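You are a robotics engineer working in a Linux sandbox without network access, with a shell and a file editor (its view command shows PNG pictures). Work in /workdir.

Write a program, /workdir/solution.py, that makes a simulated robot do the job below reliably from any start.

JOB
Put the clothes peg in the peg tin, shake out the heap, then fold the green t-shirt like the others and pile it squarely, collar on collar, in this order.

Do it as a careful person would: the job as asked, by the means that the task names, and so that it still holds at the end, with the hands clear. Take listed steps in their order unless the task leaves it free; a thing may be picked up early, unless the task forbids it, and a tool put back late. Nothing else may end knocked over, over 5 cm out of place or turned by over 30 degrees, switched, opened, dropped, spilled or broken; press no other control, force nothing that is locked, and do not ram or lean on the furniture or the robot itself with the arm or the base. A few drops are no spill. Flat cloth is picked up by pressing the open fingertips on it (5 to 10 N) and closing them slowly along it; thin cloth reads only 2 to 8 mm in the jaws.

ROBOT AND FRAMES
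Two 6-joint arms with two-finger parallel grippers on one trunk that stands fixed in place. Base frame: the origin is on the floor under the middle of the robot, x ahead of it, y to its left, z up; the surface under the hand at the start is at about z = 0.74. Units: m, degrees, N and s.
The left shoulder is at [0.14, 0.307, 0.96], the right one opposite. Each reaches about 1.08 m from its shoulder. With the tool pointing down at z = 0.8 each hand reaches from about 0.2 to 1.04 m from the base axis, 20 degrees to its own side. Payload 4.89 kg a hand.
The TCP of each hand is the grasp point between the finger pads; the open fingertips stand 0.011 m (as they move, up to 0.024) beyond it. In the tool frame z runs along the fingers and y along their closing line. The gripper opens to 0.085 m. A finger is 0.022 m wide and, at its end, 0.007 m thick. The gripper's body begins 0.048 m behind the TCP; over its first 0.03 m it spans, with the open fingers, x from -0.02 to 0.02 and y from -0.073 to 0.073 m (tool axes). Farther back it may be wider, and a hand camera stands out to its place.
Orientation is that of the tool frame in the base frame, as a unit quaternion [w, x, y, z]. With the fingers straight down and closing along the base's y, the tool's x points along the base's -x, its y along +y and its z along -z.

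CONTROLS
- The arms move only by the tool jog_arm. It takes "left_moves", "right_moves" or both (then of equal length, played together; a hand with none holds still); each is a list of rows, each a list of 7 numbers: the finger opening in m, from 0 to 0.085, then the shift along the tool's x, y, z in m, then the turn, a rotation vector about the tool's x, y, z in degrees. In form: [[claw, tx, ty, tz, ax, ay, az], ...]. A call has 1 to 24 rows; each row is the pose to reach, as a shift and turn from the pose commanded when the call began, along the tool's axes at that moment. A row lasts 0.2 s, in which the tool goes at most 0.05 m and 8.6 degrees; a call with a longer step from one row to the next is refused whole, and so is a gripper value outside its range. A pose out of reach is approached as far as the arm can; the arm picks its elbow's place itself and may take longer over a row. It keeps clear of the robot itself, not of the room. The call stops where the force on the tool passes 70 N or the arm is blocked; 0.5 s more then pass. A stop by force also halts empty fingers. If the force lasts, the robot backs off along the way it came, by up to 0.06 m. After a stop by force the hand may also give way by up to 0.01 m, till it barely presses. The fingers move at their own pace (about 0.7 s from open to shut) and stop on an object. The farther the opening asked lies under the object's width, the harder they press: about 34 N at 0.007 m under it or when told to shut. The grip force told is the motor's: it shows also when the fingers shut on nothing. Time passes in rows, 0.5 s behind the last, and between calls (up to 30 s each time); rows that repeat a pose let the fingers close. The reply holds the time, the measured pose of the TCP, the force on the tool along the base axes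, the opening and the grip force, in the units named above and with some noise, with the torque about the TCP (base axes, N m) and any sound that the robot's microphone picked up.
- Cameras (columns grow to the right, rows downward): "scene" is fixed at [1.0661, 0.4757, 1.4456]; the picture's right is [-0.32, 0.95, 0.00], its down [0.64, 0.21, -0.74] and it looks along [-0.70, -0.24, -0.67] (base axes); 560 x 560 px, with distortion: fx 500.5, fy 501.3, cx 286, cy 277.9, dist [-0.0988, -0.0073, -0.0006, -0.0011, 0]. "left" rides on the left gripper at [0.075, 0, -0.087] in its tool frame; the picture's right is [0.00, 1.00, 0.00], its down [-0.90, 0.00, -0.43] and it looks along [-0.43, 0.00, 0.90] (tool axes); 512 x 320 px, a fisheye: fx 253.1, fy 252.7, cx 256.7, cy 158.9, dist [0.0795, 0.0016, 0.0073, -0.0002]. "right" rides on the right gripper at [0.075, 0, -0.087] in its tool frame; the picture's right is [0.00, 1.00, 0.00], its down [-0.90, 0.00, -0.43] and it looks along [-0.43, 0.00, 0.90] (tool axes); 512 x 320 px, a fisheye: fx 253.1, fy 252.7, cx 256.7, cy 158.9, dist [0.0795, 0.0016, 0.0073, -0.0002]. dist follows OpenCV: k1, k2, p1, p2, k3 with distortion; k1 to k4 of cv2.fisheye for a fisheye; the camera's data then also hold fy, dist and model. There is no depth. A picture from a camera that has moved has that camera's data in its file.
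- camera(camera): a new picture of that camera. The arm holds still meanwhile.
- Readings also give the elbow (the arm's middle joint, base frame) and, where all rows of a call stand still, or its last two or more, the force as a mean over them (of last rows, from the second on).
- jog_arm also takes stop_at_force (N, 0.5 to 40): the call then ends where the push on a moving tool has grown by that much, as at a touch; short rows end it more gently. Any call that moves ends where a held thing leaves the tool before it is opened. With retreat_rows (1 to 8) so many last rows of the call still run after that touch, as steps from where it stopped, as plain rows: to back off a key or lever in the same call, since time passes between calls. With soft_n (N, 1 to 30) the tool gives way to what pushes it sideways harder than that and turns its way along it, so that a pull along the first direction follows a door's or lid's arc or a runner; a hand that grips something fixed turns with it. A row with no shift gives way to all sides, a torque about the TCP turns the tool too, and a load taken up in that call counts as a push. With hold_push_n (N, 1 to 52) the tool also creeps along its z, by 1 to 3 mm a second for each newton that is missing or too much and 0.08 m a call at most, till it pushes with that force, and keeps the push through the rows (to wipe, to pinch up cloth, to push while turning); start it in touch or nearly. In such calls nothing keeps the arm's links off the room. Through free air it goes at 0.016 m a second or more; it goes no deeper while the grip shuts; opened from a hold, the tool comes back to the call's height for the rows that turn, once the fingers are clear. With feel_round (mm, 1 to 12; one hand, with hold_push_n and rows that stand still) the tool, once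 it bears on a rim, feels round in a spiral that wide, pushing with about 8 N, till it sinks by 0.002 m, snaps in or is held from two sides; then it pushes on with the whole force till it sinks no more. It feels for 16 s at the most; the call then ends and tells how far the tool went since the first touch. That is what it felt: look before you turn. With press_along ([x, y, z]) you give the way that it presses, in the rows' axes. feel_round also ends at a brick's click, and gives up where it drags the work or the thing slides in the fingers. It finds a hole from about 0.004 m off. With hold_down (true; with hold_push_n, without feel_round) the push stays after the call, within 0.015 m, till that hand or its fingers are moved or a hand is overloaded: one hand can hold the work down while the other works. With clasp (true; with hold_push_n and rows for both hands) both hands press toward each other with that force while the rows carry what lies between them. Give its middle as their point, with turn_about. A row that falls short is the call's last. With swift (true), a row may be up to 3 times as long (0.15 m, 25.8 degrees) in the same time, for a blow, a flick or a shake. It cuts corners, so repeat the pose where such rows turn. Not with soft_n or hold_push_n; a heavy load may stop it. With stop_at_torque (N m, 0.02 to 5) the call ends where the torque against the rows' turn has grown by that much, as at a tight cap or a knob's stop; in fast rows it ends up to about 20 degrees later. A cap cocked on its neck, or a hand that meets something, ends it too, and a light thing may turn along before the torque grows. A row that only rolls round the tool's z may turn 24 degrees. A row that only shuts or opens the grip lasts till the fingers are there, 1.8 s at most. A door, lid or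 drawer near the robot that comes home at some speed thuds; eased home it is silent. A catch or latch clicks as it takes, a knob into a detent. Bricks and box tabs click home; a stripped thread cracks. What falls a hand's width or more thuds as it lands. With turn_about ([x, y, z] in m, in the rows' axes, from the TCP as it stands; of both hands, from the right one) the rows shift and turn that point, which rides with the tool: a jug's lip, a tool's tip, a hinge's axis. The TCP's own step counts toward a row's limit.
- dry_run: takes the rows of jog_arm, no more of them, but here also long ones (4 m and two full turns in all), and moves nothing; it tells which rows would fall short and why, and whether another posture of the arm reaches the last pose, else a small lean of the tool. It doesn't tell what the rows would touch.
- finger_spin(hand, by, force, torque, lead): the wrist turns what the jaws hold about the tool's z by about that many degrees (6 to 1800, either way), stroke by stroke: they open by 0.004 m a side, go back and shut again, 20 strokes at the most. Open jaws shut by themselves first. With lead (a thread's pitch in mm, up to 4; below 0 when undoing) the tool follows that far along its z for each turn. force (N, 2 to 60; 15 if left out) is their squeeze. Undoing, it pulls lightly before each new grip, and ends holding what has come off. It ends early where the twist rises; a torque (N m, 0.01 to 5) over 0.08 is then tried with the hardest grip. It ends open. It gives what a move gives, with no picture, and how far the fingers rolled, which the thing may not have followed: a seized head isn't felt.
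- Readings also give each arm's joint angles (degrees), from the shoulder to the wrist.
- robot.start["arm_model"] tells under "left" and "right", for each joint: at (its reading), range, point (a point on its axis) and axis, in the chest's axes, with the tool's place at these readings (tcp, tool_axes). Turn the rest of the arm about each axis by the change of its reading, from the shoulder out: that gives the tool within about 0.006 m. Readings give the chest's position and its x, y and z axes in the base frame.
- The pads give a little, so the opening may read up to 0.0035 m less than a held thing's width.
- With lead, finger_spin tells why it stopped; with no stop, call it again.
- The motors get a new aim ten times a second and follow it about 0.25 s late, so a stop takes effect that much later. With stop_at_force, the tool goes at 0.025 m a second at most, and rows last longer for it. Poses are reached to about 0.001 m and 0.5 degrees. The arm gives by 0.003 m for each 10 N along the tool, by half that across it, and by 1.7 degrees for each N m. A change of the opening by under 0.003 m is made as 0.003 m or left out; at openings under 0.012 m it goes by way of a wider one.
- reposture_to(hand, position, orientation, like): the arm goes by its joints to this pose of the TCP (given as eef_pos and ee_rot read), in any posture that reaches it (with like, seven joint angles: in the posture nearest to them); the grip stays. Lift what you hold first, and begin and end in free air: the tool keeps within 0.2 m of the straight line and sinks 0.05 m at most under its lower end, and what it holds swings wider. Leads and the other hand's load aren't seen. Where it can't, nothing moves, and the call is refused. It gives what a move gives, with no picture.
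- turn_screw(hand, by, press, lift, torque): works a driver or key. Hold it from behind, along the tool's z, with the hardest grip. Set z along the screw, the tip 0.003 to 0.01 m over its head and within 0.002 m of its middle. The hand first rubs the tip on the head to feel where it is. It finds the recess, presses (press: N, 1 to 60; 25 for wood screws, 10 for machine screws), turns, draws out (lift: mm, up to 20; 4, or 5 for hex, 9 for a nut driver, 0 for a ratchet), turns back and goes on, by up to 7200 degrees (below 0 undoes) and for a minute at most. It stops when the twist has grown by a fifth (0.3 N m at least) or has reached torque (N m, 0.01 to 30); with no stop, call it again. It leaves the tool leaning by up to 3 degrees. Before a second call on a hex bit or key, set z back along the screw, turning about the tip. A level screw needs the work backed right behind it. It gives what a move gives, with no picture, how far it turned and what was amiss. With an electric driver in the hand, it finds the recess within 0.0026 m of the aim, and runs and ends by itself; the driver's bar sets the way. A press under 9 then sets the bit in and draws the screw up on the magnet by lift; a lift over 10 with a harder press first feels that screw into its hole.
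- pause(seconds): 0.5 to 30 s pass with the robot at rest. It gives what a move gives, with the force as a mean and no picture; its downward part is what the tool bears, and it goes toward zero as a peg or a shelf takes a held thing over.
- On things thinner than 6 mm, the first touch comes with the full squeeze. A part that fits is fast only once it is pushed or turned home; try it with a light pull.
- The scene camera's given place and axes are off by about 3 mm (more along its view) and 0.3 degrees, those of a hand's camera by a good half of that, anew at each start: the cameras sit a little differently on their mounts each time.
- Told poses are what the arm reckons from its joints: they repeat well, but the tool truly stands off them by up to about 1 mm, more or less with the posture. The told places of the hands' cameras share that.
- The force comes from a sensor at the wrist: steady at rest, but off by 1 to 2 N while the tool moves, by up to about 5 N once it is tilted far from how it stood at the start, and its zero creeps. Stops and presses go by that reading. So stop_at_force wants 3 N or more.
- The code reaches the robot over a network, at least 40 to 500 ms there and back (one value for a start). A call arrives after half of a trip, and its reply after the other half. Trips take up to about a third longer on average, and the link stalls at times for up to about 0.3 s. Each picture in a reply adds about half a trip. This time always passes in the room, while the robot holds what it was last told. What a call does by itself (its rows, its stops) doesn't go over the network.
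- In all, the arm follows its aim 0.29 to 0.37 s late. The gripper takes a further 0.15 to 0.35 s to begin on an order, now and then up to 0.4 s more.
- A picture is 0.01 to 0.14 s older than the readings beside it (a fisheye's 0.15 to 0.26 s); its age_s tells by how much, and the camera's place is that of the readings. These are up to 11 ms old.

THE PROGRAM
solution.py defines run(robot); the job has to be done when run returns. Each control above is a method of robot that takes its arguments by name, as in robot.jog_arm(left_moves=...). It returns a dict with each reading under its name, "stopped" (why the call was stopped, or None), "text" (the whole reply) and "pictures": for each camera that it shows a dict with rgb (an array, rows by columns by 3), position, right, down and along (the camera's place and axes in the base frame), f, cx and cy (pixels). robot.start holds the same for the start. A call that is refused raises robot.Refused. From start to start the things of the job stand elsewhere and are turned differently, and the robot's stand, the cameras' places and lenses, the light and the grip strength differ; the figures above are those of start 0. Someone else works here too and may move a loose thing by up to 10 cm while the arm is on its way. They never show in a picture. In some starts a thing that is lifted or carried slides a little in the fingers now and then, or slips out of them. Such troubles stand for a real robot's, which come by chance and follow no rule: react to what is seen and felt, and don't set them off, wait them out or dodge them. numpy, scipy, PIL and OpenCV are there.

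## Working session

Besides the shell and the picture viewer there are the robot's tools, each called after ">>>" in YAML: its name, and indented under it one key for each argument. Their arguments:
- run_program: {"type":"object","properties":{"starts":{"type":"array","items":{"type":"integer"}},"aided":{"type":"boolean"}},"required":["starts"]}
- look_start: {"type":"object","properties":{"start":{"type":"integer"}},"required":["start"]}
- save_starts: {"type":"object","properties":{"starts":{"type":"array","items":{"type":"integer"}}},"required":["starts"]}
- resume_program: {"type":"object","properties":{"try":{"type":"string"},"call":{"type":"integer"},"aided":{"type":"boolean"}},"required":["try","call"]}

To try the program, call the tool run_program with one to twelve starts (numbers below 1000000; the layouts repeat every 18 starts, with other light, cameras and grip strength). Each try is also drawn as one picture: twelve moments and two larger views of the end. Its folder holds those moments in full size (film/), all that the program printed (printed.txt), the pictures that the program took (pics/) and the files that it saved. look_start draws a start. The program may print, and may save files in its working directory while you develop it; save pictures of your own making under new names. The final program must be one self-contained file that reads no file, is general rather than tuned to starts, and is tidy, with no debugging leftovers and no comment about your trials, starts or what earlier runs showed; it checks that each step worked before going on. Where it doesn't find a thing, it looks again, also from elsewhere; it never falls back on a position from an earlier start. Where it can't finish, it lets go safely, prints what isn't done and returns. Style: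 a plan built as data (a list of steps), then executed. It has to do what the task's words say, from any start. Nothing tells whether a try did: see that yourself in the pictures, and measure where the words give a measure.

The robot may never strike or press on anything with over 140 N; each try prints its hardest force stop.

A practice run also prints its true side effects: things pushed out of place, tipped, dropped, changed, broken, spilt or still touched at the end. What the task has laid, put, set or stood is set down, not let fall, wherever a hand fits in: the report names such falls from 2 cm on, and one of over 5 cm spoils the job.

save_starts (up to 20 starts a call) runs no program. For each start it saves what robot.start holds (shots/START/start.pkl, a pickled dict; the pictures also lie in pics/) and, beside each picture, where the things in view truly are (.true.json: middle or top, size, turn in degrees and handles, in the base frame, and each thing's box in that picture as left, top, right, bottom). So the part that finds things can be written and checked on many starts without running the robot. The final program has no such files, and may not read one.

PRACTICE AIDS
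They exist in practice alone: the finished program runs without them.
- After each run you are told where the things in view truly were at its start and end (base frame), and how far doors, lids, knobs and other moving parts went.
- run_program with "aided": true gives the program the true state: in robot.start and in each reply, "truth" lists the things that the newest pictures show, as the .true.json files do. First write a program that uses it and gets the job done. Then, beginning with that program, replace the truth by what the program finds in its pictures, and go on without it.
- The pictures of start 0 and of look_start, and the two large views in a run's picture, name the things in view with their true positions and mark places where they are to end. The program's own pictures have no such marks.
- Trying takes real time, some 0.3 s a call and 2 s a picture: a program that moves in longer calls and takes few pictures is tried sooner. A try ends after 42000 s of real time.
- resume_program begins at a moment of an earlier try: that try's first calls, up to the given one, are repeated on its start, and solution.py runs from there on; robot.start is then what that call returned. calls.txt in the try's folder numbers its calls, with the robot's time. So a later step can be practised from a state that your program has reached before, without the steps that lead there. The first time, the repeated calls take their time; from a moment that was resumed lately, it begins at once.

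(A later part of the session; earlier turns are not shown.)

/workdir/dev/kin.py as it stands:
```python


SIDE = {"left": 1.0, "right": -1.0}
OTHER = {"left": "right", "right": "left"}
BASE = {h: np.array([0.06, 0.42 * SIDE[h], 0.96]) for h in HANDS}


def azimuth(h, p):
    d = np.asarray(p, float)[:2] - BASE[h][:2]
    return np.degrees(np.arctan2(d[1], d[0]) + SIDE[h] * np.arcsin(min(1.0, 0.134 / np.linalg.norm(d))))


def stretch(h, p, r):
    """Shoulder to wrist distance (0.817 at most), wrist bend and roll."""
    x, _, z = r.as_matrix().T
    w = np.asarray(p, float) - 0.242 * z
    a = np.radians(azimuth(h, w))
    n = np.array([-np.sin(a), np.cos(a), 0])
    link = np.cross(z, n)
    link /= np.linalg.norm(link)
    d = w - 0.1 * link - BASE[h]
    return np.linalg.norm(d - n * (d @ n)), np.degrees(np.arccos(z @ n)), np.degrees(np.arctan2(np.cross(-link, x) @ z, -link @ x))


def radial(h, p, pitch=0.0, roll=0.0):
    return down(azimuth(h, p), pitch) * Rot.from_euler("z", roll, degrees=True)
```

```bash
cd /workdir && cat src/e_job.py src/z_plan.py
```

```text
# ---------------------------------------------------------------- the job

STILL = {"rows": 1}


class Job:
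    """The steps of the job and what they have found out. The bench frame stands on the table's near edge,
    midway between the pile and the tin, with x running away from the robot."""

    def __init__(self, robot):
        self.robot = robot
        self.arms = Arms(robot)
        self.bench = self.lane = self.pile = self.pile_top = self.tin = self.peg = None
        self.tints = {}
        self.span = self.hem_side = self.body = self.half = None

    @property
    def table(self):
        return self.arms.table

    def above(self, place, height):
        return np.r_[place[:2], self.table + height]

    # ------------------------------------------------------------ looking

    def view(self, camera):
        picture = self.robot.camera(camera=camera)["pictures"][camera]
        return View(picture, camera not in HANDS or self.arms.gap(camera) > 0.08, self.tints.get(camera))

    def survey(self, middle):
        """Pictures of the table round a place, from both empty hands."""
        x = np.clip(middle[0] - 0.1, 0.4, 0.58)
        self.arms.move({hand: Goal(self.above([x, middle[1] + 0.22 * SIDE[hand]], 0.55), pointing_down(0, -12), OPEN)
                        for hand in HANDS}, STILL)
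        return [self.view(hand) for hand in HANDS]

    def peer_goal(self, hand, place, height, yaw, opening=None):
        """The pose from which a hand's camera looks straight down on a place."""
        return Goal(self.above(place + 0.04 * heading(yaw), height), pointing_down(yaw, -15), opening)

    def find_things(self):
        whole_table = dict(middle=[0.65, 0], half_size=np.array([0.55, 1.0]), cell=0.004)
        heap, self.tints["scene"] = find_heap(Chart([self.view("scene")], self.table + 0.06, [0.7, 0], np.array([0.38, 0.5]), 0.005))
        heap = np.array([0.6, 0.0]) if heap is None else heap
        for offset in ([0.6, 0], [0.5, -0.12], [0.68, 0.12]):
            views = self.survey(np.add(offset, [0, heap[1]]))
            for hand, view in zip(HANDS, views):
                view.tints = self.tints[hand] = find_heap(Chart([view], self.table + 0.06, heap, 0.3, 0.005))[1]
            if not all(view.tints for view in views):
                continue
            self.tints["scene"] = self.tints["scene"] or self.tints["right"]
            low, high = (Chart(views, self.table + height, **whole_table) for height in (0.008, TIN_HEIGHT))
            self.peg, self.tin, self.pile = find_peg(low), find_tin(high), find_pile(high)
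            SHOW('things', high, peg=self.peg, tin=self.tin, pile=self.pile)  #dbg
            if self.peg and self.tin and self.pile:
                things = np.vstack([self.pile_corners(), self.peg.origin, self.tin.origin])
                self.bench = find_table_edge(low, things)
                return
        raise Setback("the heap, the peg, the tin and the pile aren't all to be seen")

    def pile_corners(self):
        return self.pile.frame.base(SQUARE * [self.pile.length, self.pile.width])

    def look_at_pile(self):
        for _ in range(3):
            expected = self.pile.frame.origin
            self.arms.move({"right": self.peer_goal("right", expected, 0.42, 0, OPEN)}, STILL)
            chart = Chart([self.view("right")], self.pile_top - 0.005, expected, 0.36)
            pile = find_pile(chart) or find_pile(Chart(self.survey(expected + [0, 0.3]), self.pile_top, expected, 0.5))
            SHOW('pile', chart, pile=pile)  #dbg
            if pile:
                self.pile = pile
                if length(pile.frame.origin - expected) < 0.03:
                    return
        raise Setback("the pile isn't to be seen")

    def measure_pile(self):
        self.pile_top = self.table + 0.04
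        self.look_at_pile()
        self.arms.move({"right": Goal(self.above(self.pile.frame.origin, 0.1), pointing_down(), 0.03)})
        self.pile_top = self.arms.touch_down("right", 0.11)
        self.arms.move(self.arms.shifted(["right"], 0.08 * UP))
        self.look_at_pile()

    # ------------------------------------------------------------ the peg

    def search(self, finder, height, near):
        for offset in ([0, 0], [-0.1, -0.15], [0.1, 0.1]):
            views = self.survey(near + [0.05, -0.22] + offset)
            found = finder(Chart(views, self.table + height, near, 0.45, 0.004))
            if found:
                return found
        raise Setback("the peg or its tin is no longer to be seen")

    def pick_up_peg(self):
        arms, hand = self.arms, "left"
        heights = [0.2, 0.075]
        for _ in range(8):
            yaw = self.peg_yaw(hand)
            arms.move({hand: Goal(self.above(self.peg.origin, heights[0]), pointing_down(yaw), OPEN)}, STILL)
            chart = Chart([self.view(hand)], self.table + 0.01, self.peg.origin, 0.18, 0.0015)
            peg = find_peg(chart)
            SHOW('peg', chart, peg=peg)  #dbg
            if peg and length(peg.origin - self.peg.origin) < 0.02:
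                heights.pop(0)
            else:
                heights = [0.2, 0.075]
                arms.move({hand: Goal(self.above(arms.position[hand], 0.2))})
            self.peg = peg or self.search(find_peg, 0.008, self.peg.origin)
            if not heights:
                break
        else:
            raise Setback("the peg doesn't keep still")
        arms.move({hand: Goal(self.above(self.peg.origin, 0.06), pointing_down(self.peg_yaw(hand)), 0.04), "rows": 3},
                  {hand: Goal(self.above(self.peg.origin, 0.03))}, pace=GENTLE)
        ground = arms.touch_down(hand, 0.06)
        arms.move(arms.shifted([hand], 0.002 * UP), {hand: Goal(opening=0.006)}, {"rows": 3}, pace=GENTLE)
        arms.move(arms.shifted([hand], 0.1 * UP), pace=STEADY)
        if not 0.0095 < arms.gap(hand) < 0.025:
            raise Setback("the peg isn't between the fingers")
        arms.table = ground

    def peg_yaw(self, hand):
        return self.arms.easy_yaw(hand, self.peg.origin, self.peg.angle)

    def look_at_tin(self, hand, height):
        """Centres a hand's camera over the tin."""
        for _ in range(4):
            expected = self.tin.origin
            yaw = self.arms.easy_yaw(hand, expected, self.tin.angle + 45, 90)
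            self.arms.move({hand: Goal(self.above(expected + 0.06 * heading(yaw), height), pointing_down(yaw, -8))},
                           STILL)
            view = self.view(hand)
            chart = Chart([view], self.table + TIN_HEIGHT, expected, 0.22, 0.002)
            tin = find_tin(chart)
            SHOW('tin', chart, tin=tin)  #dbg
            self.tin = tin or find_tin(Chart([self.view("scene")], self.table + 0.03, expected, 0.25)) or self.tin
            if tin and length(tin.origin - expected) < 0.025:
                return view
            height += 0.0 if tin else 0.08
        raise Setback("the tin isn't to be seen")

    def put_peg_in_tin(self):
        arms, hand = self.arms, "left"
        self.look_at_tin(hand, 0.24)
        yaw = arms.easy_yaw(hand, self.tin.origin, self.tin.angle + 45, 90)
        arms.move({hand: Goal(self.above(self.tin.origin, 0.1), pointing_down(yaw))},
                  {hand: Goal(self.above(self.tin.origin, TIN_HEIGHT + 0.01)), "pace": GENTLE}, pace=STEADY)
        if arms.touch_down(hand, TIN_HEIGHT + 0.02) > self.table + 0.018:
            arms.move(arms.shifted([hand], 0.08 * UP))
            raise Setback("the peg met the tin's rim")
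        arms.move({hand: Goal(opening=0.028)}, {"rows": 3}, pace=GENTLE)
        arms.move(arms.shifted([hand], 0.09 * UP), {hand: Goal(opening=OPEN)}, pace=GENTLE)

    def peg_is_in_tin(self):
        self.arms.move({"left": Goal(opening=OPEN)})
        view = self.look_at_tin("left", 0.2)
        return lies_in_tin(Chart([view], self.table + 0.012, self.tin.origin, 0.07, 0.0015), self.tin)

    def stow_peg(self):
        if not self.peg_is_in_tin():
            self.pick_up_peg()
            self.put_peg_in_tin()
            if not self.peg_is_in_tin():
                raise Setback("the peg isn't in the tin")
        self.mark_lane()

    # ------------------------------------------------------------ the room on the table

    def mark_lane(self):
        right = self.bench.local(self.pile_corners())[:, 1].max()
        left = self.bench.local(self.tin.base(SQUARE * TIN_WIDTH))[:, 1].min()
        self.bench = Frame(self.bench.base([0, (left + right) / 2]), self.bench.angle)
        self.lane = left - right

    def at(self, depth, side, height):
        return self.above(self.bench.base([depth, side]), height)

    def depth_of(self, x):
        """The depth on the bench that lies this far ahead of the robot."""
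        return (x - self.bench.origin[0]) / self.bench.axes[0, 0]

    @property
    def hang_depth(self):
        return max(0.17, self.depth_of(0.5))

    def from_pile(self, places):
        """How far places are from the pile; negative on it."""
        return (np.abs(self.pile.frame.local(places)) - [self.pile.length / 2, self.pile.width / 2]).max(-1)

    def room(self, places):
        """How far places are from the pile, from the tin and from the sides of the lane behind them."""
        from_tin = np.abs(self.tin.local(places)).max(-1) - TIN_WIDTH / 2
        return np.min([self.from_pile(places), from_tin, 0.32 - np.abs(self.bench.local(places)[..., 1])], axis=0)

    # ------------------------------------------------------------ handling cloth

    def see_shirt(self, depth=0.38, height=0.005):
        middle = self.bench.base([depth, 0])
        outline = Outline(Chart(self.survey(middle), self.table + height, middle, np.array([0.52, 0.65])))
        return outline

    def pinch(self, grips, opening=0.05, coming_turn=0.0):
        """Pinches up the cloth at a frame for each hand, closing across the frame's x."""
        arms, over, down = self.arms, {}, {"pace": STEADY}
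        for hand, grip in grips.items():
            yaw = arms.easy_yaw(hand, grip.origin, grip.angle + coming_turn / 2) - coming_turn / 2
            if arms.upright_margin(hand, grip.origin) < -0.02:
                yaw = np.degrees(arms.reach[hand].azimuth(grip.origin))
            ground = self.pile_top if self.from_pile(grip.origin) < 0.02 else self.table
            over[hand] = Goal(np.r_[grip.origin, ground + 0.13], pointing_down(yaw), opening)
            down[hand] = Goal(np.r_[grip.origin, ground + 0.006])
        arms.move(over, down)
        try:
            arms.move({"rows": 6}, arms.shifted(grips, 0.004 * UP, SHUT) | {"rows": 4}, pace=GENTLE, hold_push_n=7)
        except Setback:
            arms.move(arms.shifted(grips, 0.001 * UP, SHUT), {"rows": 3}, pace=GENTLE)
        if not all(arms.holds(hand) for hand in grips):
            raise Setback("a pinch caught no cloth")

    def check_hold(self, hands=HANDS):
        if not all(self.arms.holds(hand) for hand in hands):
            raise Setback("the shirt has slipped out of the fingers")

    def stretch(self, width, height):
        """Lifts the shirt in both hands and draws them apart till it is just taut."""
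        hold = Hold(self.arms, self.bench.angle)
        hold.width = width
        self.arms.move(hold.at(self.bench, self.hang_depth + 0.05, 0.3, slack=0.04),
                       hold.at(self.bench, self.hang_depth, height))
        self.check_hold()
        self.arms.move(hold.at(self.bench, self.hang_depth, height, slack=-0.22), pace=Pace(0.005, 8), stop_at_force=4)
        self.check_hold()
        hold.width = Hold(self.arms).width - 0.012
        DBG('width', hold.width)  #dbg
        return hold

    def shake(self, hold, height):
        """The legs of two sharp shakes."""
        up, down = (hold.at(self.bench, self.hang_depth + ahead, height + rise, slack=0.02, pace=FLING)
                    for ahead, rise in ((0.07, 0.1), (0, 0)))
        return [up, STILL, down, STILL] * 2

    def let_go(self, hold, frame, x, height, sweep=0.0, slack=0.0):
        """Opens both hands and lifts them off, brushing the pinched edge over by the sweep along x."""
        self.check_hold()
        self.arms.move(hold.at(frame, x, height, slack, 0.035), {"rows": 3},
                       hold.at(frame, x + sweep, height + 0.01, slack),
                       hold.at(frame, x + sweep, height + 0.05, slack),
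                       hold.at(frame, x + sweep, height + 0.15, slack, OPEN, pace=STEADY), pace=GENTLE)

    # ------------------------------------------------------------ shaking out

    def grab_heap(self, hand):
        arms = self.arms
        outline = self.see_shirt(0.3, 0.04)
        fit = np.min([outline.depth(outline.points), self.room(outline.points) - 0.06,
                      arms.upright_margin(hand, outline.points), self.bench.local(outline.points)[:, 0] - 0.04], axis=0)
        grip = Frame(outline.points[fit.argmax()], self.bench.angle + 90)
        SHOW('heap', outline.chart, mask=outline.mask, dots=[grip.origin])  #dbg
        if outline.area < 0.2 * SHIRT_AREA:
            rotation = pointing_down(arms.easy_yaw(hand, grip.origin, grip.angle))
            arms.move({hand: Goal(self.above(grip.origin, 0.2), rotation), OTHER[hand]: self.watch_goal(OTHER[hand])},
                      {hand: Goal(self.above(grip.origin, 0.06)), "pace": STEADY}, {hand: Goal(opening=SHUT)}, {"rows": 2})
            if arms.holds(hand):
                return
        arms.move({OTHER[hand]: self.watch_goal(OTHER[hand])})
        self.pinch({hand: grip})

    def watch_goal(self, hand):
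        """The pose from which a hand sees the shirt hang from the other one."""
        return Goal(self.at(self.hang_depth - 0.03, 0.44 * SIDE[hand], 0.27),
                    pointing_down(self.bench.angle - 10 * SIDE[hand], 0, -60 * SIDE[hand]), OPEN)

    def hang(self, hand):
        """Lets the shirt hang free from one hand; gives how far down it reaches."""
        arms, other, side = self.arms, OTHER[hand], SIDE[hand]
        legs = [{hand: Goal(self.at(self.hang_depth, 0.12 * side, 0.4),
                            pointing_down(arms.easy_yaw(hand, self.at(self.hang_depth, 0, 0), self.bench.angle + 90)))}]
        if arms.holds(other):
            arms.move(legs.pop() | {other: Goal(self.at(self.hang_depth, -0.18 * side, 0.3))})
            self.check_hold([hand])
            legs = [{other: Goal(opening=OPEN)}, {"rows": 2}]
        arms.move(*legs, {hand: Goal(self.at(self.hang_depth, 0, 0.88)), other: self.watch_goal(other)}, {"rows": 3})
        self.check_hold([hand])
        view = self.view(other)
        drops, depths = np.meshgrid(np.arange(0, 0.95, 0.005), np.arange(-0.2, 0.2, 0.005), indexing="ij")
        plane = arms.position[hand] - drops[..., None] * UP + depths[..., None] * np.r_[self.bench.axes[0], 0]
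        cloth = patches(cv2.remap(view.shirt() * view.clear, view.project(plane), None, cv2.INTER_LINEAR) > 0.5, 100)
        if not cloth:
            raise Setback("no shirt is seen to hang from the hand")
< truncated lines 294-305 >
...origin) < 0.04 or self.bench.local(grip.origin)[0] < 0.02:
            raise Setback("the shirt's tip lies where it can't be pinched")
        self.pinch({hand: grip})

    def take_far_corners(self):
        """Passes the shirt from hand to hand by its lowest tip, till they hold the ends of its diagonal."""
        hand, depth = "right", self.hang_depth
        self.grab_heap(hand)
        for _ in range(5):
            self.span, side = self.hang(hand), SIDE[hand]
            self.take_tip(OTHER[hand], self.bench.base([depth, -0.07 * side]), -side * self.bench.axes[1],
                          {hand: Goal(self.at(depth, -0.1 * side, self.span + 0.01)), "rows": 4},
                          {hand: Goal(self.at(depth, 0.23 * side, max(0.14, self.span - 0.25))), "pace": STEADY})
            if self.span > 0.93 * SLEEVE_SPAN:
                return
            hand = OTHER[hand]
        raise Setback("the shirt doesn't come to hang at its full length")

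    def take_sleeves(self):
        """Under the taut diagonal hangs the second sleeve, nearer to the hem's corner: that hand changes over."""
        bench, hold = self.bench, self.stretch(self.span - 0.09, 0.6)
        self.arms.move(*self.shake(hold, 0.6), hold.at(bench, 0.37, 0.52, rows=6))
        self.view("scene")  #dbg
        self.arms.move(hold.at(bench, 0.37, 0.44), hold.at(bench, 0.09, 0.2), pace=STEADY)
        self.check_hold()
        outline = Outline(Chart([self.view("scene")], self.table + 0.006, bench.base([0.25, 0]), 0.4))
        sleeve = extreme(outline.points, bench.axes[0], 0.015)
        SHOW('apex', outline.chart, mask=outline.mask, dots=[sleeve])  #dbg
        DBG('apex', bench.local(sleeve), outline.shows_print())  #dbg
        hand = "left" if bench.local(sleeve)[1] > 0 else "right"
        self.take_tip(hand, sleeve, heading(bench.angle + 15 * SIDE[hand]),
                      {hand: Goal(self.at(0.08, 0.2 * SIDE[hand], 0.06))}, {hand: Goal(opening=OPEN)}, {"rows": 3},
                      {hand: Goal(self.at(0.08, 0.2 * SIDE[hand], 0.2))})

    def lay_out_hem(self):
        """Lays the shirt down by its sleeves, with the hem trailing on the far side."""
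        bench, hold = self.bench, self.stretch(SLEEVE_SPAN - 0.14, 0.66)
        far = hold.farthest(bench, np.clip(0.64, self.depth_of(0.86), self.depth_of(0.95)), 0.6)
        height, slack = max(0.16, 0.55 - 0.85 * (far - 0.1)), hold.width - (self.lane - 0.16)
        self.arms.move(*self.shake(hold, 0.66), hold.at(bench, far, 0.62, rows=7))
        self.arms.move(hold.at(bench, far, 0.55), hold.at(bench, far - (0.55 - height) / 0.85, height),
                       hold.at(bench, 0.1, 0.07, slack), pace=STEADY)
        self.let_go(hold, bench, 0.1, 0.07, slack=slack)
        self.hem_side = 1

    def spread(self):
        """Shakes the shirt by its hem and lays it out, till it lies open with its front up."""
        for attempt in range(5):
            outline = self.see_shirt()
            front_up = outline.shows_print()
            self.body = find_body(outline, self.bench.angle + 90 + 90 * self.hem_side, 0.5 * SHIRT_LENGTH)
            SHOW('flat', outline.chart, mask=outline.mask, lines=[self.body.frame.base(np.array([[.32, .5], [0, .5], [0, 0], [self.body.reach, 0], [0, 0], [0, -.5], [.32, -.5]]) * [1, self.body.width])] if self.body else [])  #dbg
            DBG('flat', outline.area, front_up, _plain(self.body))  #dbg
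            if attempt and front_up and self.lies_open(outline, 0.87 - 0.05 * attempt):
                return
            self.lay_by_hem(outline, self.hem_side if front_up else -self.hem_side)
        raise Setback("the shirt doesn't come to lie open")

    def lies_open(self, outline, share):
        body = self.body
        return (body is not None and outline.area > share * SHIRT_AREA and body.width > 0.92 * SHIRT_WIDTH
                and body.roughness < 0.04 and abs(body.skew) < 0.12)

    def lay_by_hem(self, outline, hem_side):
        """Takes the shirt up by its hem and lays it with the hem far (1) or near (-1); a change turns it over."""
        bench = self.bench
        grips = {hand: outline.tip([self.hem_side, SIDE[hand]] @ bench.axes, 0.025) for hand in HANDS}
        width = length(grips["left"].origin - grips["right"].origin)
        DBG('hem grips', _plain(grips), width)  #dbg
        if width < 0.5 * SHIRT_WIDTH:
            raise Setback("the hem's corners aren't to be seen")
        self.pinch(grips)
        high = SHIRT_LENGTH + 0.04
        hold = self.stretch(width - 0.03, high)
        if not 0.76 * SHIRT_WIDTH < hold.width < 1.04 * SHIRT_WIDTH:
            raise Setback("what the hands hold isn't the hem")
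        lane = Frame(bench.base([0, -0.01]), bench.angle)
        if hem_side < 0:
            start, end = hold.farthest(lane, 0.76, high), 0.06
        else:
            start, end = self.depth_of(0.3), hold.farthest(lane, 0.73, 0.015)
        self.arms.move(*self.shake(hold, high))
        self.arms.move(hold.at(lane, start, high, pace=FLING), hold.at(lane, start, high - 0.05, rows=2),
                       hold.at(lane, end - 0.1 * hem_side, 0.08), hold.at(lane, end, 0.015, pace=STEADY))
        self.let_go(hold, lane, end, 0.015, 0.03 * hem_side)
        self.hem_side = hem_side

    # ------------------------------------------------------------ folding

    def crease_ends(self, half_length):
        """Where the hands pinch the halved shirt, from the middle of its fold with x toward the collar."""
        return {"left": np.array([0.025, -self.pile.width / 2]), "right": np.array([half_length - 0.075, -self.pile.width / 2])}

    def place_for_half(self, way):
        """Where to lay the halved shirt, turned toward the pile, so that both folds have the most room to spare.
        The frame stands on the fold with the left hand at +y; the collar lies along x times way."""
        arms, best = self.arms, (-np.inf, None)
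        origins = self.bench.base(np.mgrid[0.15:0.66:0.02, -0.1:0.26:0.02].reshape(2, -1).T)
        for turn in range(30, 91, 5):
            axes = Frame([0, 0], self.bench.angle - way * turn).axes
            margins = []
            for x, height in ((0.44 * way, 0.4), (0, 0.015)):
                hands = {hand: origins + [x, 0.23 * SIDE[hand]] @ axes for hand in HANDS}
                margins.append(arms.elbow_room(**hands) - 0.2)
                for hand, places in hands.items():
                    points = np.c_[places, np.full(len(places), self.table + height)]
                    margins += [0.06 - 10 * arms.shortfall(hand, points), places[:, 0] - 0.25]
            margins += [self.room(places) - 0.07 for places in hands.values()]
            hands = {hand: origins + way * end @ axes for hand, end in self.crease_ends(self.pile.length).items()}
            margins.append(arms.elbow_room(**hands) - 0.18)
            for hand, places in hands.items():
                margins += [self.room(places) - 0.05, arms.upright_margin(hand, places) + 0.02,
                            self.bench.local(places)[:, 0] - 0.06]
            for corner in (SQUARE + [0.5, 0]) * [way * self.pile.length, self.pile.width]:
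                places = origins + corner @ axes
                margins += [self.room(places) + 0.02, 0.4 - np.abs(self.bench.local(places)[:, 0] - 0.38)]
            score = np.min(margins, axis=0) + 0.1 * np.minimum(margins, 0.1).mean(0)
            if score.max() > best[0]:
                best = (score.max(), Frame(origins[score.argmax()], self.bench.angle - way * turn))
                worst = np.array(margins)[:, score.argmax()]  #dbg
        DBG('half place', way, best[0], self.bench.local(best[1].origin), best[1].angle - self.bench.angle, np.argsort(worst)[:4], np.sort(worst)[:4])  #dbg
        return best[1]

    def fold_in_half(self):
        """Lifts the shirt by the middles of its sides and lays it down with the hem's half underneath."""
        body, way = self.body, -self.hem_side
        place = self.place_for_half(way)
        fold = SHIRT_LENGTH - self.pile.length - 0.008
        sides = {hand: way * SIDE[hand] * (body.width / 2 - 0.022) for hand in HANDS}
        grips = {hand: Frame(body.frame.base([fold + body.skew * y, y]), body.frame.angle + 90) for hand, y in sides.items()}
        here = Frame(body.frame.base([fold, 0]), body.frame.angle + 90 - 90 * way)
        self.pinch(grips, coming_turn=wrap(place.angle - here.angle))
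        hold = Hold(self.arms)
        self.arms.move(hold.at(here, 0, 0.42), hold.at(place, 0.44 * way, 0.4), pace=STEADY)
        self.check_hold()
        self.view("scene")  #dbg
        self.arms.move(hold.at(place, 0.44 * way, 0.35), hold.at(place, 0, 0.015), pace=STEADY)
        self.let_go(hold, place, 0, 0.015, -0.04 * way)
        self.half = Frame(place.origin, place.angle + 90 - 90 * way)

    def see_half(self):
        """The halved shirt: its frame, on the middle of the fold with x toward the collar, and its length."""
        outline = self.see_shirt(self.bench.local(self.half.base([0.15, 0]))[0])
        stations = np.linspace(-0.16, 0.16, 17)
        fold = outline.cuts(self.half, 1, stations)[:, 0]
        if np.isnan(fold).any():
            raise Setback("the halved shirt isn't where it was laid")
        slope, offset = np.polyfit(stations, fold, 1)
        frame = Frame(self.half.base([offset, 0]), self.half.angle - np.degrees(np.arctan(slope)))
        sides = np.median(outline.cuts(frame, 0, np.linspace(0.03, 0.07, 5)), axis=0)
        frame = Frame(frame.base([0, sides.mean()]), frame.angle)
        half_length = outline.cuts(frame, 1, np.linspace(-0.12, 0.12, 31))[:, 1].max()
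        SHOW('half', outline.chart, mask=outline.mask, pile=Pile(Frame(frame.base([half_length / 2, 0]), frame.angle), half_length, self.pile.width))  #dbg
        DBG('half', half_length, sides, slope, offset, np.ptp(fold - slope * stations))  #dbg
        if not (abs(half_length - self.pile.length) < 0.05 and np.ptp(sides) > 0.9 * SHIRT_WIDTH):
            raise Setback("the first fold isn't right")
        return frame, half_length

    def fold_onto_pile(self):
        """Lifts the halved shirt along one crease and lays it on the pile with both its sides turned under."""
        self.arms.move({"left": Goal(self.at(self.hang_depth, 0.25, 0.4))})
        self.look_at_pile()
        self.half, half_length = self.see_half()
        ends, width = self.crease_ends(half_length), self.pile.width
        self.pinch({hand: Frame(self.half.base(end), self.half.angle) for hand, end in ends.items()},
                   coming_turn=wrap(self.pile.frame.angle - self.half.angle))
        hold, middle = Hold(self.arms), (ends["left"] + ends["right"]) / 2
        here = Frame(self.half.base(middle), self.half.angle + 90)
        place = Frame(self.pile.frame.base([middle[0] - half_length / 2, -width / 2]), self.pile.frame.angle + 90)
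        top, flap = self.pile_top - self.table, (SLEEVE_SPAN - width) / 2
        self.arms.move(hold.at(here, 0.03, 0.15), hold.at(here, 0.1, width + flap + 0.08),
                       hold.at(place, width - flap - 0.01, top + width + flap + 0.03), {"rows": 3}, pace=STEADY)
        self.check_hold()
        self.view("scene")  #dbg
        self.arms.move(hold.at(place, width - flap - 0.01, top + width + flap - 0.02),
                       hold.at(place, width + 0.02, top + width - 0.03), pace=GENTLE)
        self.view("scene")  #dbg
        self.arms.move(hold.at(place, width / 2, top + width / 2 + 0.02), hold.at(place, 0.015, top + 0.02), pace=GENTLE)
        self.view("scene")  #dbg
        self.let_go(hold, place, 0.015, top + 0.02, -0.04)

    def check_pile(self):
        self.arms.move({"left": Goal(self.at(self.hang_depth, 0.1, 0.35))},
                       {"right": self.peer_goal("right", self.pile.frame.origin, 0.42, 0, OPEN)}, STILL)
        outline = Outline(Chart([self.view("right")], self.pile_top + 0.008, self.pile.frame.origin, 0.33, 0.0015))
        SHOW('final', outline.chart, mask=outline.mask, pile=self.pile)  #dbg
        local = self.pile.frame.local(outline.points)
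        DBG('final', local.min(0), local.max(0), self.pile.length / 2, self.pile.width / 2)  #dbg

    def free_hands(self):
        """Sets down whatever the hands hold, in the middle of the lane, and lifts them clear."""
        arms = self.arms
        holding = [hand for hand in HANDS if arms.opening[hand] < 0.01 and arms.gap(hand) > arms.opening[hand] + 0.0006]
        arms.move({hand: Goal(np.r_[arms.position[hand][:2], max(arms.position[hand][2], self.table + 0.2)])
                   for hand in HANDS}, pace=STEADY)
        if holding and self.lane:
            sides = {hand: SIDE[hand] * (0.14 * (len(holding) - 1) if hand in holding else 0.35) for hand in HANDS}
            arms.move({hand: Goal(self.at(self.hang_depth + 0.2, sides[hand], 0.6), pointing_down()) for hand in HANDS},
                      {hand: Goal(self.at(0.15, sides[hand], 0.07)) for hand in holding})
        arms.move({hand: Goal(opening=OPEN) for hand in HANDS}, {"rows": 3})
        if holding:
            arms.move(arms.shifted(holding, 0.15 * UP))


# ---------------------------------------------------------------- the plan

Step = namedtuple("Step", "name action back_to")
PLAN = [
    Step("find the things", Job.find_things, Job.find_things),
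    Step("measure the pile", Job.measure_pile, Job.find_things),
    Step("put the peg in the tin", Job.stow_peg, Job.stow_peg),
    Step("take the shirt by two far corners", Job.take_far_corners, Job.take_far_corners),
    Step("take it by its sleeves", Job.take_sleeves, Job.take_far_corners),
    Step("lay out its hem", Job.lay_out_hem, Job.take_far_corners),
    Step("shake it out and spread it", Job.spread, Job.take_far_corners),
    Step("fold it in half", Job.fold_in_half, Job.take_far_corners),
    Step("fold its sides under and pile it", Job.fold_onto_pile, Job.take_far_corners),
    Step("see that it lies squarely", Job.check_pile, Job.take_far_corners),
]
MOST_SETBACKS = 8


def run(robot):
    job = Job(robot)
    index = setbacks = 0
    index = RESUME(job)  #dbg
    while index < len(PLAN):
        step = PLAN[index]
        STEP(step.name, job)  #dbg
        try:
            step.action(job)
            index += 1
        except (Setback, robot.Refused) as setback:
            print(f"Setback in '{step.name}': {setback}")
            DBG('SETBACK', setback)  #dbg
            for _ in range(3):
                try:
                    job.free_hands()
                    break
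                except (Setback, robot.Refused):
                    continue
            setbacks += 1
            if setbacks > MOST_SETBACKS:
                print("Not done: " + "; ".join(step.name for step in PLAN[index:]))
                return
            index = [other.action for other in PLAN].index(step.back_to)
    print("Done: the peg is in its tin and the green t-shirt lies folded on the pile.")
```

```bash
cd /workdir && cat dev/hook.py dev/build.py dev/u.py
```

```text
import time as _time, pickle as _pickle, traceback as _tb
np.set_printoptions(precision=3, suppress=True, linewidth=200)
_L = {'f': None, 'n': 0, 't0': _time.time(), 'k': 0, 'limit': 3600, 'states': []}
class _TimeUp(BaseException): pass
def DBG(*a):
    if _L['f'] is None: _L['f'] = open('log.txt', 'w')
    print(*[round(float(x), 4) if isinstance(x, (float, np.floating)) else x for x in a], file=_L['f'], flush=True)
def _plain(v):
    if isinstance(v, Frame): return f'Frame({v.origin.round(5).tolist()},{v.angle:.3f})'
    if isinstance(v, tuple) and hasattr(v, '_fields'): return type(v).__name__ + '(' + ','.join(_plain(x) for x in v) + ')'
    if isinstance(v, np.ndarray): return f'np.array({v.round(5).tolist()})' if v.size < 400 else 'None'
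    if isinstance(v, (float, np.floating)): return f'{v:.5f}'
    if isinstance(v, (bool, np.bool_)): return str(bool(v))
    if isinstance(v, dict): return '{' + ','.join(f'{k!r}:{_plain(x)}' for k, x in v.items()) + '}'
    if isinstance(v, (list, tuple)): return '[' + ','.join(_plain(x) for x in v) + ']'
    return repr(v) if isinstance(v, (int, str, type(None))) else 'None'
def STEP(name, job):
    DBG(f'== STEP {name} after call {_L["n"]}')
    st = {k: v for k, v in vars(job).items() if k not in ('robot', 'arms')}
    with open('states.txt', 'a') as f:
        print(_L['n'], name, _plain(st), _plain(job.table), _plain(job.arms.opening), _plain({h: r.as_quat() for h, r in job.arms.wished.items()}), sep='\t', file=f)
def SHOW(tag, ch, peg=None, tin=None, pile=None, mask=None, dots=(), lines=()):
    im = np.ascontiguousarray(np.dstack([ch.of(lambda v: v.rgb[..., k]) for k in range(3)]).astype(np.uint8))
    def px(p): q = (np.asarray(p)[:2] - ch.corner) / ch.cell; return (int(round(q[1])), int(round(q[0])))
    def poly(pts, col): cv2.polylines(im, [np.array([px(p) for p in pts])], False, col, 1)
    def box(f, l, w, col): poly(f.base(np.array([[0, 0], [1, 0], [1, 1], [-1, 1], [-1, -1], [1, -1], [1, 0]]) * [l / 2, w / 2]), col)
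    if mask is not None: cv2.drawContours(im, cv2.findContours(mask.astype(np.uint8), cv2.RETR_LIST, cv2.CHAIN_APPROX_NONE)[0], -1, (255, 0, 0), 1)
    if peg: box(peg, .074, .015, (0, 0, 255))
    if tin: box(tin, .1, .1, (0, 0, 255))
    if pile: box(pile.frame, pile.length, pile.width, (255, 0, 255))
    for l in lines: poly(l, (0, 255, 255))
    for d in dots: cv2.circle(im, px(d), 3, (255, 0, 255), -1)
    sh = _L.get('shirt')
    if sh and mask is not None:
        for k, c in enumerate(sh['own_corners'] + [sh['neck']]):
            cv2.putText(im, 'HHSSN'[k], px(c), 0, 0.4, (255, 255, 0), 1); cv2.circle(im, px(c), 1, (255, 255, 0), -1)
        cv2.putText(im, str(sh['lies_open']), (3, im.shape[0] - 5), 0, 0.5, (255, 0, 0), 2)
    _L['k'] += 1
    cv2.imwrite(f's{_L["k"]:02d}_{tag}.png', im[:, :, ::-1])
    DBG(f'   show s{_L["k"]:02d}_{tag}', *[_plain(x) for x in (peg, tin, pile) if x])
class _Spy:
    def __init__(s, r): s.r = r; s.start = r.start; s.Refused = r.Refused
    def __getattr__(s, name):
        def call(**k):
            if _time.time() - _L['t0'] > _L['limit']: raise _TimeUp()
            l = getattr(s.r, name)(**k); _L['n'] += 1
            head = f"{_L['n']:3d}[{_time.time() - _L['t0']:4.0f}|{l.get('time_s', 0):5.1f}]"
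            if name == 'camera':
                sh = [x for x in l.get('truth') or [] if 'green' in x['name']]
                _L['shirt'] = sh[0] if sh else _L.get('shirt')
                DBG(head, 'pic', k['camera'], *([str(sh[0][q]).replace(' ', '') for q in ('own_corners', 'neck', 'lies_open', 'top_z')] if sh else []))
                with open('truth.txt', 'a') as f: print(_L['n'], l.get('truth'), file=f)
            elif 'left_eef_pos' in l:
                extra = [x for x in l['text'].split('\n') if x and not x.startswith(('time_s', 'left_', 'right_', 'chest', 'left joints', 'right joints'))]
                hs = [h for h in HANDS if k.get(h + '_moves')] or HANDS
                DBG(head, len(k.get(hs[0] + '_moves') or []), ''.join(q[:2] for q in k if 'moves' not in q),
                    *[f"{h[0]}:{np.array(l[h + '_eef_pos'])} F{np.round(l[h + '_ft_force']).astype(int)} g{l[h + '_finger_gap'] * 1000:.1f}" for h in hs], ' | '.join(extra)[:230])
            else: DBG(head, name, l['text'][:400])
            return l
        return call
_run = run
def run(robot):
    try: _run(_Spy(robot))
    except _TimeUp: DBG('TIME UP')
    except Exception: DBG(_tb.format_exc())
    DBG('END')
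_STATES = []
def RESUME(job):
    """When resumed, take up the state whose call left the hands where they are now."""
    if not job.robot.start.get('time_s'): return 0
    best = min(_STATES, key=lambda s: abs(s[0] - job.robot.start['time_s']))
    DBG('RESUME', best[0], job.robot.start['time_s'], best[1])
    vars(job).update(best[2]); job.arms.table = best[3]; job.arms.opening = best[4]
    job.arms.wished = {h: Rotation.from_quat(q) for h, q in best[5].items()}
    return [s.name for s in PLAN].index(best[1])
import glob,sys,re
def source(dbg=True):
    s=''.join(open(f).read() for f in sorted(glob.glob('/workdir/src/*.py')))
    if not dbg: s=''.join(l for l in s.splitlines(True) if not l.rstrip().endswith('#dbg'))
    return s
if __name__=='__main__':
    if sys.argv[1:]==['final']: s=source(False)
    else: s=source()+open('/workdir/dev/hook.py').read()+''.join(open(f).read() for f in sys.argv[1:])
    open('/workdir/solution.py','w').write(s);compile(s,'solution.py','exec');print(len(s.splitlines()),'lines')
import sys,json,pickle,glob,os,time
sys.path.insert(0,'/workdir/dev')
from util import loadpic,save,tile,label
import build
def DBG(*a): pass
def SHOW(*a,**k): pass
exec(compile(build.source(),'src','exec'))
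np.set_printoptions(precision=3,suppress=True,linewidth=200)
def truth(s):
    T={}
    for c in ['scene','left','right']:
        for t in json.load(open(f'/workdir/shots/{s}/pics/000_{c}.true.json'))['things']:
            if 'centre' in t:T[t['name']]=t
    return T
def rgb(ch): return np.ascontiguousarray(np.dstack([ch.of(lambda v:v.rgb[...,k]) for k in range(3)]).astype(np.uint8))
def px(ch,p): q=(np.asarray(p)[:2]-ch.corner)/ch.cell; return (int(round(q[1])),int(round(q[0])))
def poly(im,ch,pts,col=(255,0,0),closed=False): cv2.polylines(im,[np.array([px(ch,p) for p in pts])],closed,col,1)
def box(im,ch,f,l,w,col=(255,0,0)): poly(im,ch,f.base(np.array([[1,0],[0,0],[1,0],[1,1],[-1,1],[-1,-1],[1,-1]])*[l/2,w/2]),col,True)
```

```bash
cd /workdir && sed -n 285,312p src/e_job.py; cat dev/fake.py dev/fakecloth.py; ls runs
```

```text
            legs = [{other: Goal(opening=OPEN)}, {"rows": 2}]
        arms.move(*legs, {hand: Goal(self.at(self.hang_depth, 0, 0.88)), other: self.watch_goal(other)}, {"rows": 3})
        self.check_hold([hand])
        view = self.view(other)
        drops, depths = np.meshgrid(np.arange(0, 0.95, 0.005), np.arange(-0.2, 0.2, 0.005), indexing="ij")
        plane = arms.position[hand] - drops[..., None] * UP + depths[..., None] * np.r_[self.bench.axes[0], 0]
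        cloth = patches(cv2.remap(view.shirt() * view.clear, view.project(plane), None, cv2.INTER_LINEAR) > 0.5, 100)
        if not cloth:
            raise Setback("no shirt is seen to hang from the hand")
        DBG('hang', drops[cloth[0]].max())  #dbg
        return drops[cloth[0]].max()

    def take_tip(self, hand, near, direction, *legs):
        """Runs the legs, while a free hand comes to look for a tip of the shirt near a place; then pinches it."""
        look = Goal(self.above(near + 0.07 * direction, 0.27), pointing_down(self.bench.angle, -12), OPEN)
        self.arms.move(*legs, {hand: look}, STILL)
        self.check_hold([OTHER[hand]])
        outline = Outline(Chart([self.view(hand)], self.table + 0.006, near, 0.26, 0.002))
        grip = outline.tip(direction, 0.02)
        SHOW('tip', outline.chart, mask=outline.mask, lines=[grip.base([[0, -0.025], [0, 0.025]])])  #dbg
        if self.room(grip.origin) < 0.04 or self.bench.local(grip.origin)[0] < 0.02:
            raise Setback("the shirt's tip lies where it can't be pinched")
        self.pinch({hand: grip})

    def take_far_corners(self):
        """Passes the shirt from hand to hand by its lowest tip, till they hold the ends of its diagonal."""
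        hand, depth = "right", self.hang_depth
        self.grab_heap(hand)
"""Kinematics-only stand-in with flat-picture cameras, to catch coding errors and reach problems before a slow try."""
import sys,pickle,json,numpy as np,os,glob,cv2
from scipy.spatial.transform import Rotation as Rot
sys.path.insert(0,'/workdir/dev')
import u
ns={}
exec(open('/workdir/dev/base.py').read()+open('/workdir/dev/kin.py').read(),ns)
class Fake:
    class Refused(Exception): pass
    def __init__(s,n):
        s.start=pickle.load(open(f'/workdir/shots/{n}/start.pkl','rb'))
        s.s=dict(s.start); s.s['text']=''
        d=(glob.glob(f'/workdir/runs/00[67]_start{n}')+[f'/workdir/runs/{"003" if n<12 else "005"}_start{n}'])[0]
        V=[u.View(u.loadpic([f for f in sorted(glob.glob(d+f'/pics/*{c}.png')) if '/000_' not in f][0])) for c in u.HANDS]
        hp=u.truth(n)['green work t-shirt']['centre'][:2]
        for v in V: v.tints=u.find_heap(u.Chart([v],0.8,hp,0.3,0.005))[1]
        s.ch=u.Chart(V,0.775,[0.65,0],np.array([0.7,1.1]),0.002);s.tex=u.rgb(s.ch);s.polys=None;s.width=0.014
        m=u.grown(u.Outline(s.ch).mask,14);s.G=np.median(s.tex[u.shrunk(m,30)],0).tolist();s.bare=s.tex.copy();s.bare[m|(u.grown(s.ch.of(u.View.shirt)>.5,4))|((abs(s.ch.grid[...,1]-hp[1])<0.25)&(s.ch.grid[...,0]>hp[0]))]=np.median(s.tex[u.grown(m,5)&~m],0)
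    def camera(s,camera):
        p=dict(s.start['pictures'][camera]);H,W=p['rgb'].shape[:2]
        if camera!='scene':
            r0=Rot.from_quat(np.roll(s.start[camera+'_ee_rot'],-1));r=Rot.from_quat(np.roll(s.s[camera+'_ee_rot'],-1))*r0.inv()
            p['position']=np.array(s.s[camera+'_eef_pos'])+r.apply(np.array(p['position'])-s.start[camera+'_eef_pos'])
            for k in ('right','down','along'):p[k]=r.apply(p[k])
        K=np.array([[p['f'],0,p['cx']],[0,p['fy'],p['cy']],[0,0,1.]]);g=np.stack(np.meshgrid(np.arange(W),np.arange(H)),-1).reshape(-1,1,2).astype(float)
        q=(cv2.undistortPoints if camera=='scene' else cv2.fisheye.undistortPoints)(g,K,np.array(p['dist'],float)).reshape(H,W,2)
        d=np.dstack([q,np.ones((H,W))])@np.array([p['right'],p['down'],p['along']]);e=np.array(p['position'])
        z=0.775 if e[2]>1.07 else 0.75
        xy=e[:2]+d[...,:2]*((z-e[2])/np.minimum(d[...,2],-1e-3))[...,None];c=((xy-s.ch.corner)/s.ch.cell).astype(np.float32)
        p['rgb']=cv2.remap(s.tex if s.polys is None else s.bare,c[...,1],c[...,0],cv2.INTER_LINEAR)
        if s.polys is not None:
            v=u.View(p)
            for pts,col in s.polys(s):
                q=v.project(u.along_lines(np.vstack([pts,pts[:1]])));q=q[q[:,0]!=-99]
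                if len(q)>2: cv2.fillPoly(p['rgb'],[np.round(q).astype(np.int32)],col)
        return {'pictures':{camera:p},'text':''}
    def pause(s,seconds): s.s['time_s']+=seconds; return dict(s.s)
    def jog_arm(s,left_moves=None,right_moves=None,swift=False,**k):
        s.s['text']='';s.s['stopped']=None
        if left_moves and right_moves: assert len(left_moves)==len(right_moves)
        assert not (swift and 'hold_push_n' in k)
        json.dumps([left_moves,right_moves,k])
        for h,m in (('left',left_moves),('right',right_moves)):
            if not m: continue
            assert len(m)<=24
            p0=np.array(s.s[h+'_eef_pos']);r0=Rot.from_quat(np.roll(s.s[h+'_ee_rot'],-1));pp,pr=p0,r0
            for i,row in enumerate(m):
                assert 0<=row[0]<=0.085
                p=p0+r0.apply(row[1:4]);r=r0*Rot.from_rotvec(row[4:],degrees=True);f=3 if swift else 1
                assert np.linalg.norm(p-pp)<=0.05*f+1e-6 and np.degrees((pr.inv()*r).magnitude())<=8.6*f,(p,pp)
                a,b,c=ns['stretch'](h,p,r)
                if a>0.812 or a<0.2 or abs(b-90)>70 or abs(c)>172: s.s['text']+=f' REACH {h} row {i} {p.round(2)} {a:.3f} {b:.0f} {c:.0f}'
                pp,pr=p,r
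                if 'stop_at_force' in k and (p[2]<0.765 or (left_moves and right_moves and i>len(m)*0.3)): s.s['stopped']='force';break
            s.s[h+'_eef_pos']=p.tolist();s.s[h+'_ee_rot']=np.roll(r.as_quat(),1).tolist();s.s[h+'_finger_gap']=max(row[0],s.width);n=len(m)
        s.s['time_s']+=0.2*n+0.9
        return dict(s.s)
if __name__=='__main__':
    os.makedirs('/tmp/fk',exist_ok=True);os.chdir('/tmp/fk')
    for n in sys.argv[1:]:
        os.system('rm -f /tmp/fk/*')
        g={};exec(compile(open('/workdir/solution.py').read(),'/workdir/solution.py','exec'),g);f=Fake(int(n))
        if os.path.exists('/workdir/dev/fakecloth.py'): exec(open('/workdir/dev/fakecloth.py').read(),g);g['fake_cloth'](f)
        g['run'](f)
        L=open('log.txt').read().split('\n');os.system(f'cp log.txt /tmp/fk_{n}.txt')
        print('#',n);print('\n'.join(l[:16]+l[l.find('REACH'):][:110] if 'REACH' in l else l for l in L if 'REACH' in l or 'SETBACK' in l))
        if any('Traceback' in l for l in L): print('\n'.join(l[:170] for l in L[-12:]))
def fake_cloth(f):
    import inspect,os
    half=np.array([[0,.25],[.43,.25],[.40,.33],[.53,.395],[.62,.214],[.68,.078],[.652,0]]);T=np.vstack([half,half[::-1]*[1,-1]])
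    G=f.G;st={'n':0,'flat':0}
    def polys(f):
        fr={x.function:x.frame.f_locals for x in inspect.stack()[:12]};job=fr['view']['self'];A=job.arms;B=job.bench
        def flat(p,z=0.005): return np.c_[p,np.full(len(p),job.table+z)]
        if 'grab_heap' in fr: return [(flat(B.base(SQUARE*0.2+[0.26,0])),G)]
        if 'hang' in fr:
            st['n']+=1;p=A.position[fr['hang']['hand']];L=0.45 if st['n']==1 else 0.8
            return [(p+np.array([[0,0,0],[.1,0,-L/2],[0,0,-L],[-.1,0,-L/2]]),G)]
        if 'take_tip' in fr: return [(flat(Frame(fr['take_tip']['near'],bearing(fr['take_tip']['direction'])).base([[0,0],[-.25,.1],[-.25,-.1]])),G)]
        if 'take_sleeves' in fr: return [(flat(B.base([[.33,.1*int(os.environ.get('P','1'))],[.05,.3],[.05,-.3]])),G)]
        if 'spread' in fr:
            st['flat']+=1
            F=Frame(B.base([0.05,0]),B.angle) if job.hem_side<0 else Frame(B.base([min(0.72,job.depth_of(0.92 if st['flat']==1 else 1.02)),0]),B.angle+180)
            return [(flat(F.base(T)),G)]+[(flat(F.base(SQUARE*[.02,.16]+[.41,0])),(230,230,220))]*(st['flat']>1 or os.environ.get('P')=='-1')
        if 'see_half' in fr: return [(flat(job.half.base(np.maximum(T-[.32,0],[0,-1]))),G)]
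        if 'check_pile' in fr: return [(flat(job.pile_corners(),0.05),G)]
        return []
    global lies_in_tin
    def lies_in_tin(*a): f.polys=polys;f.width=0.004;return True
    td=Arms.touch_down
    Arms.touch_down=lambda s,h,d: 0.78 if h=='right' else td(s,h,d)
002_start0
003_start0
003_start1
003_start10
003_start11
003_start2
003_start3
003_start4
003_start5
003_start6
003_start7
003_start8
003_start9
004_start16
004_start17
004_start2
004_start4
004_start6
004_start9
005_start12
005_start13
005_start14
005_start15
005_start16
005_start17
006_start0
006_start1
006_start10
006_start11
006_start14
006_start2
006_start3
006_start5
006_start6
006_start7
006_start8
006_start9
```

```bash
cd /workdir && P=1 timeout 300 python3 dev/fake.py 3 2>&1 | tail -20; grep -n -B12 -m1 SETBACK /tmp/fk/log.txt | cut -c1-220; ls /tmp/fk
```

```text
Setback in 'take it by its sleeves': the green t-shirt isn't in view
Setback in 'take it by its sleeves': the green t-shirt isn't in view
Setback in 'take it by its sleeves': the green t-shirt isn't in view
Setback in 'take it by its sleeves': the green t-shirt isn't in view
Setback in 'take it by its sleeves': the green t-shirt isn't in view
Setback in 'take it by its sleeves': the green t-shirt isn't in view
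Setback in 'take it by its sleeves': the green t-shirt isn't in view
Setback in 'take it by its sleeves': the green t-shirt isn't in view
Setback in 'take it by its sleeves': the green t-shirt isn't in view
Not done: take it by its sleeves; lay out its hem; shake it out and spread it; fold it in half; fold its sides under and pile it; see that it lies squarely
# 3
SETBACK the green t-shirt isn't in view
SETBACK the green t-shirt isn't in view
SETBACK the green t-shirt isn't in view
SETBACK the green t-shirt isn't in view
SETBACK the green t-shirt isn't in view
SETBACK the green t-shirt isn't in view
SETBACK the green t-shirt isn't in view
SETBACK the green t-shirt isn't in view
SETBACK the green t-shirt isn't in view
47- 31[   3| 48.7] 9 sw l:[0.765 0.487 1.363] F[0 0 0] g4.0 r:[ 0.636 -0.198  1.364] F[0 0 0] g4.0 
48- 32[   3| 54.0] 22 st l:[0.772 0.526 1.363] F[0 0 0] g4.0 r:[ 0.63  -0.237  1.364] F[0 0 0] g4.0 
49-width 0.7683
50- 33[   3| 58.5] 18 sw l:[0.96  0.481 1.279] F[0 0 0] g4.0 r:[ 0.821 -0.27   1.283] F[0 0 0] g4.0 
51- 34[   3|  0.0] pic scene
52- 35[   3| 61.8] 12  l:[0.7   0.538 0.964] F[0 0 0] g4.0 r:[ 0.553 -0.216  0.964] F[0 0 0] g4.0 
53- 36[   3|  0.0] pic scene
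54-   show s08_apex
55-print area 0.0 0.0 0.0
56-apex [0.318 0.097] False
57- 37[   3| 65.7] 15 sw l:[0.934 0.217 1.034] F[0 0 0] g85.0 
58- 38[   3|  0.0] pic left
59:SETBACK the green t-shirt isn't in view
log.txt
s01_things.png
s02_pile.png
s03_pile.png
s04_tin.png
s05_heap.png
s06_tip.png
s07_tip.png
s08_apex.png
s09_heap.png
s10_tip.png
s11_apex.png
s12_heap.png
s13_tip.png
s14_apex.png
s15_heap.png
s16_tip.png
s17_apex.png
s18_heap.png
s19_tip.png
s20_apex.png
s21_heap.png
s22_tip.png
s23_apex.png
s24_heap.png
s25_tip.png
s26_apex.png
s27_heap.png
s28_tip.png
s29_apex.png
s30_heap.png
s31_tip.png
s32_apex.png
states.txt
truth.txt
```

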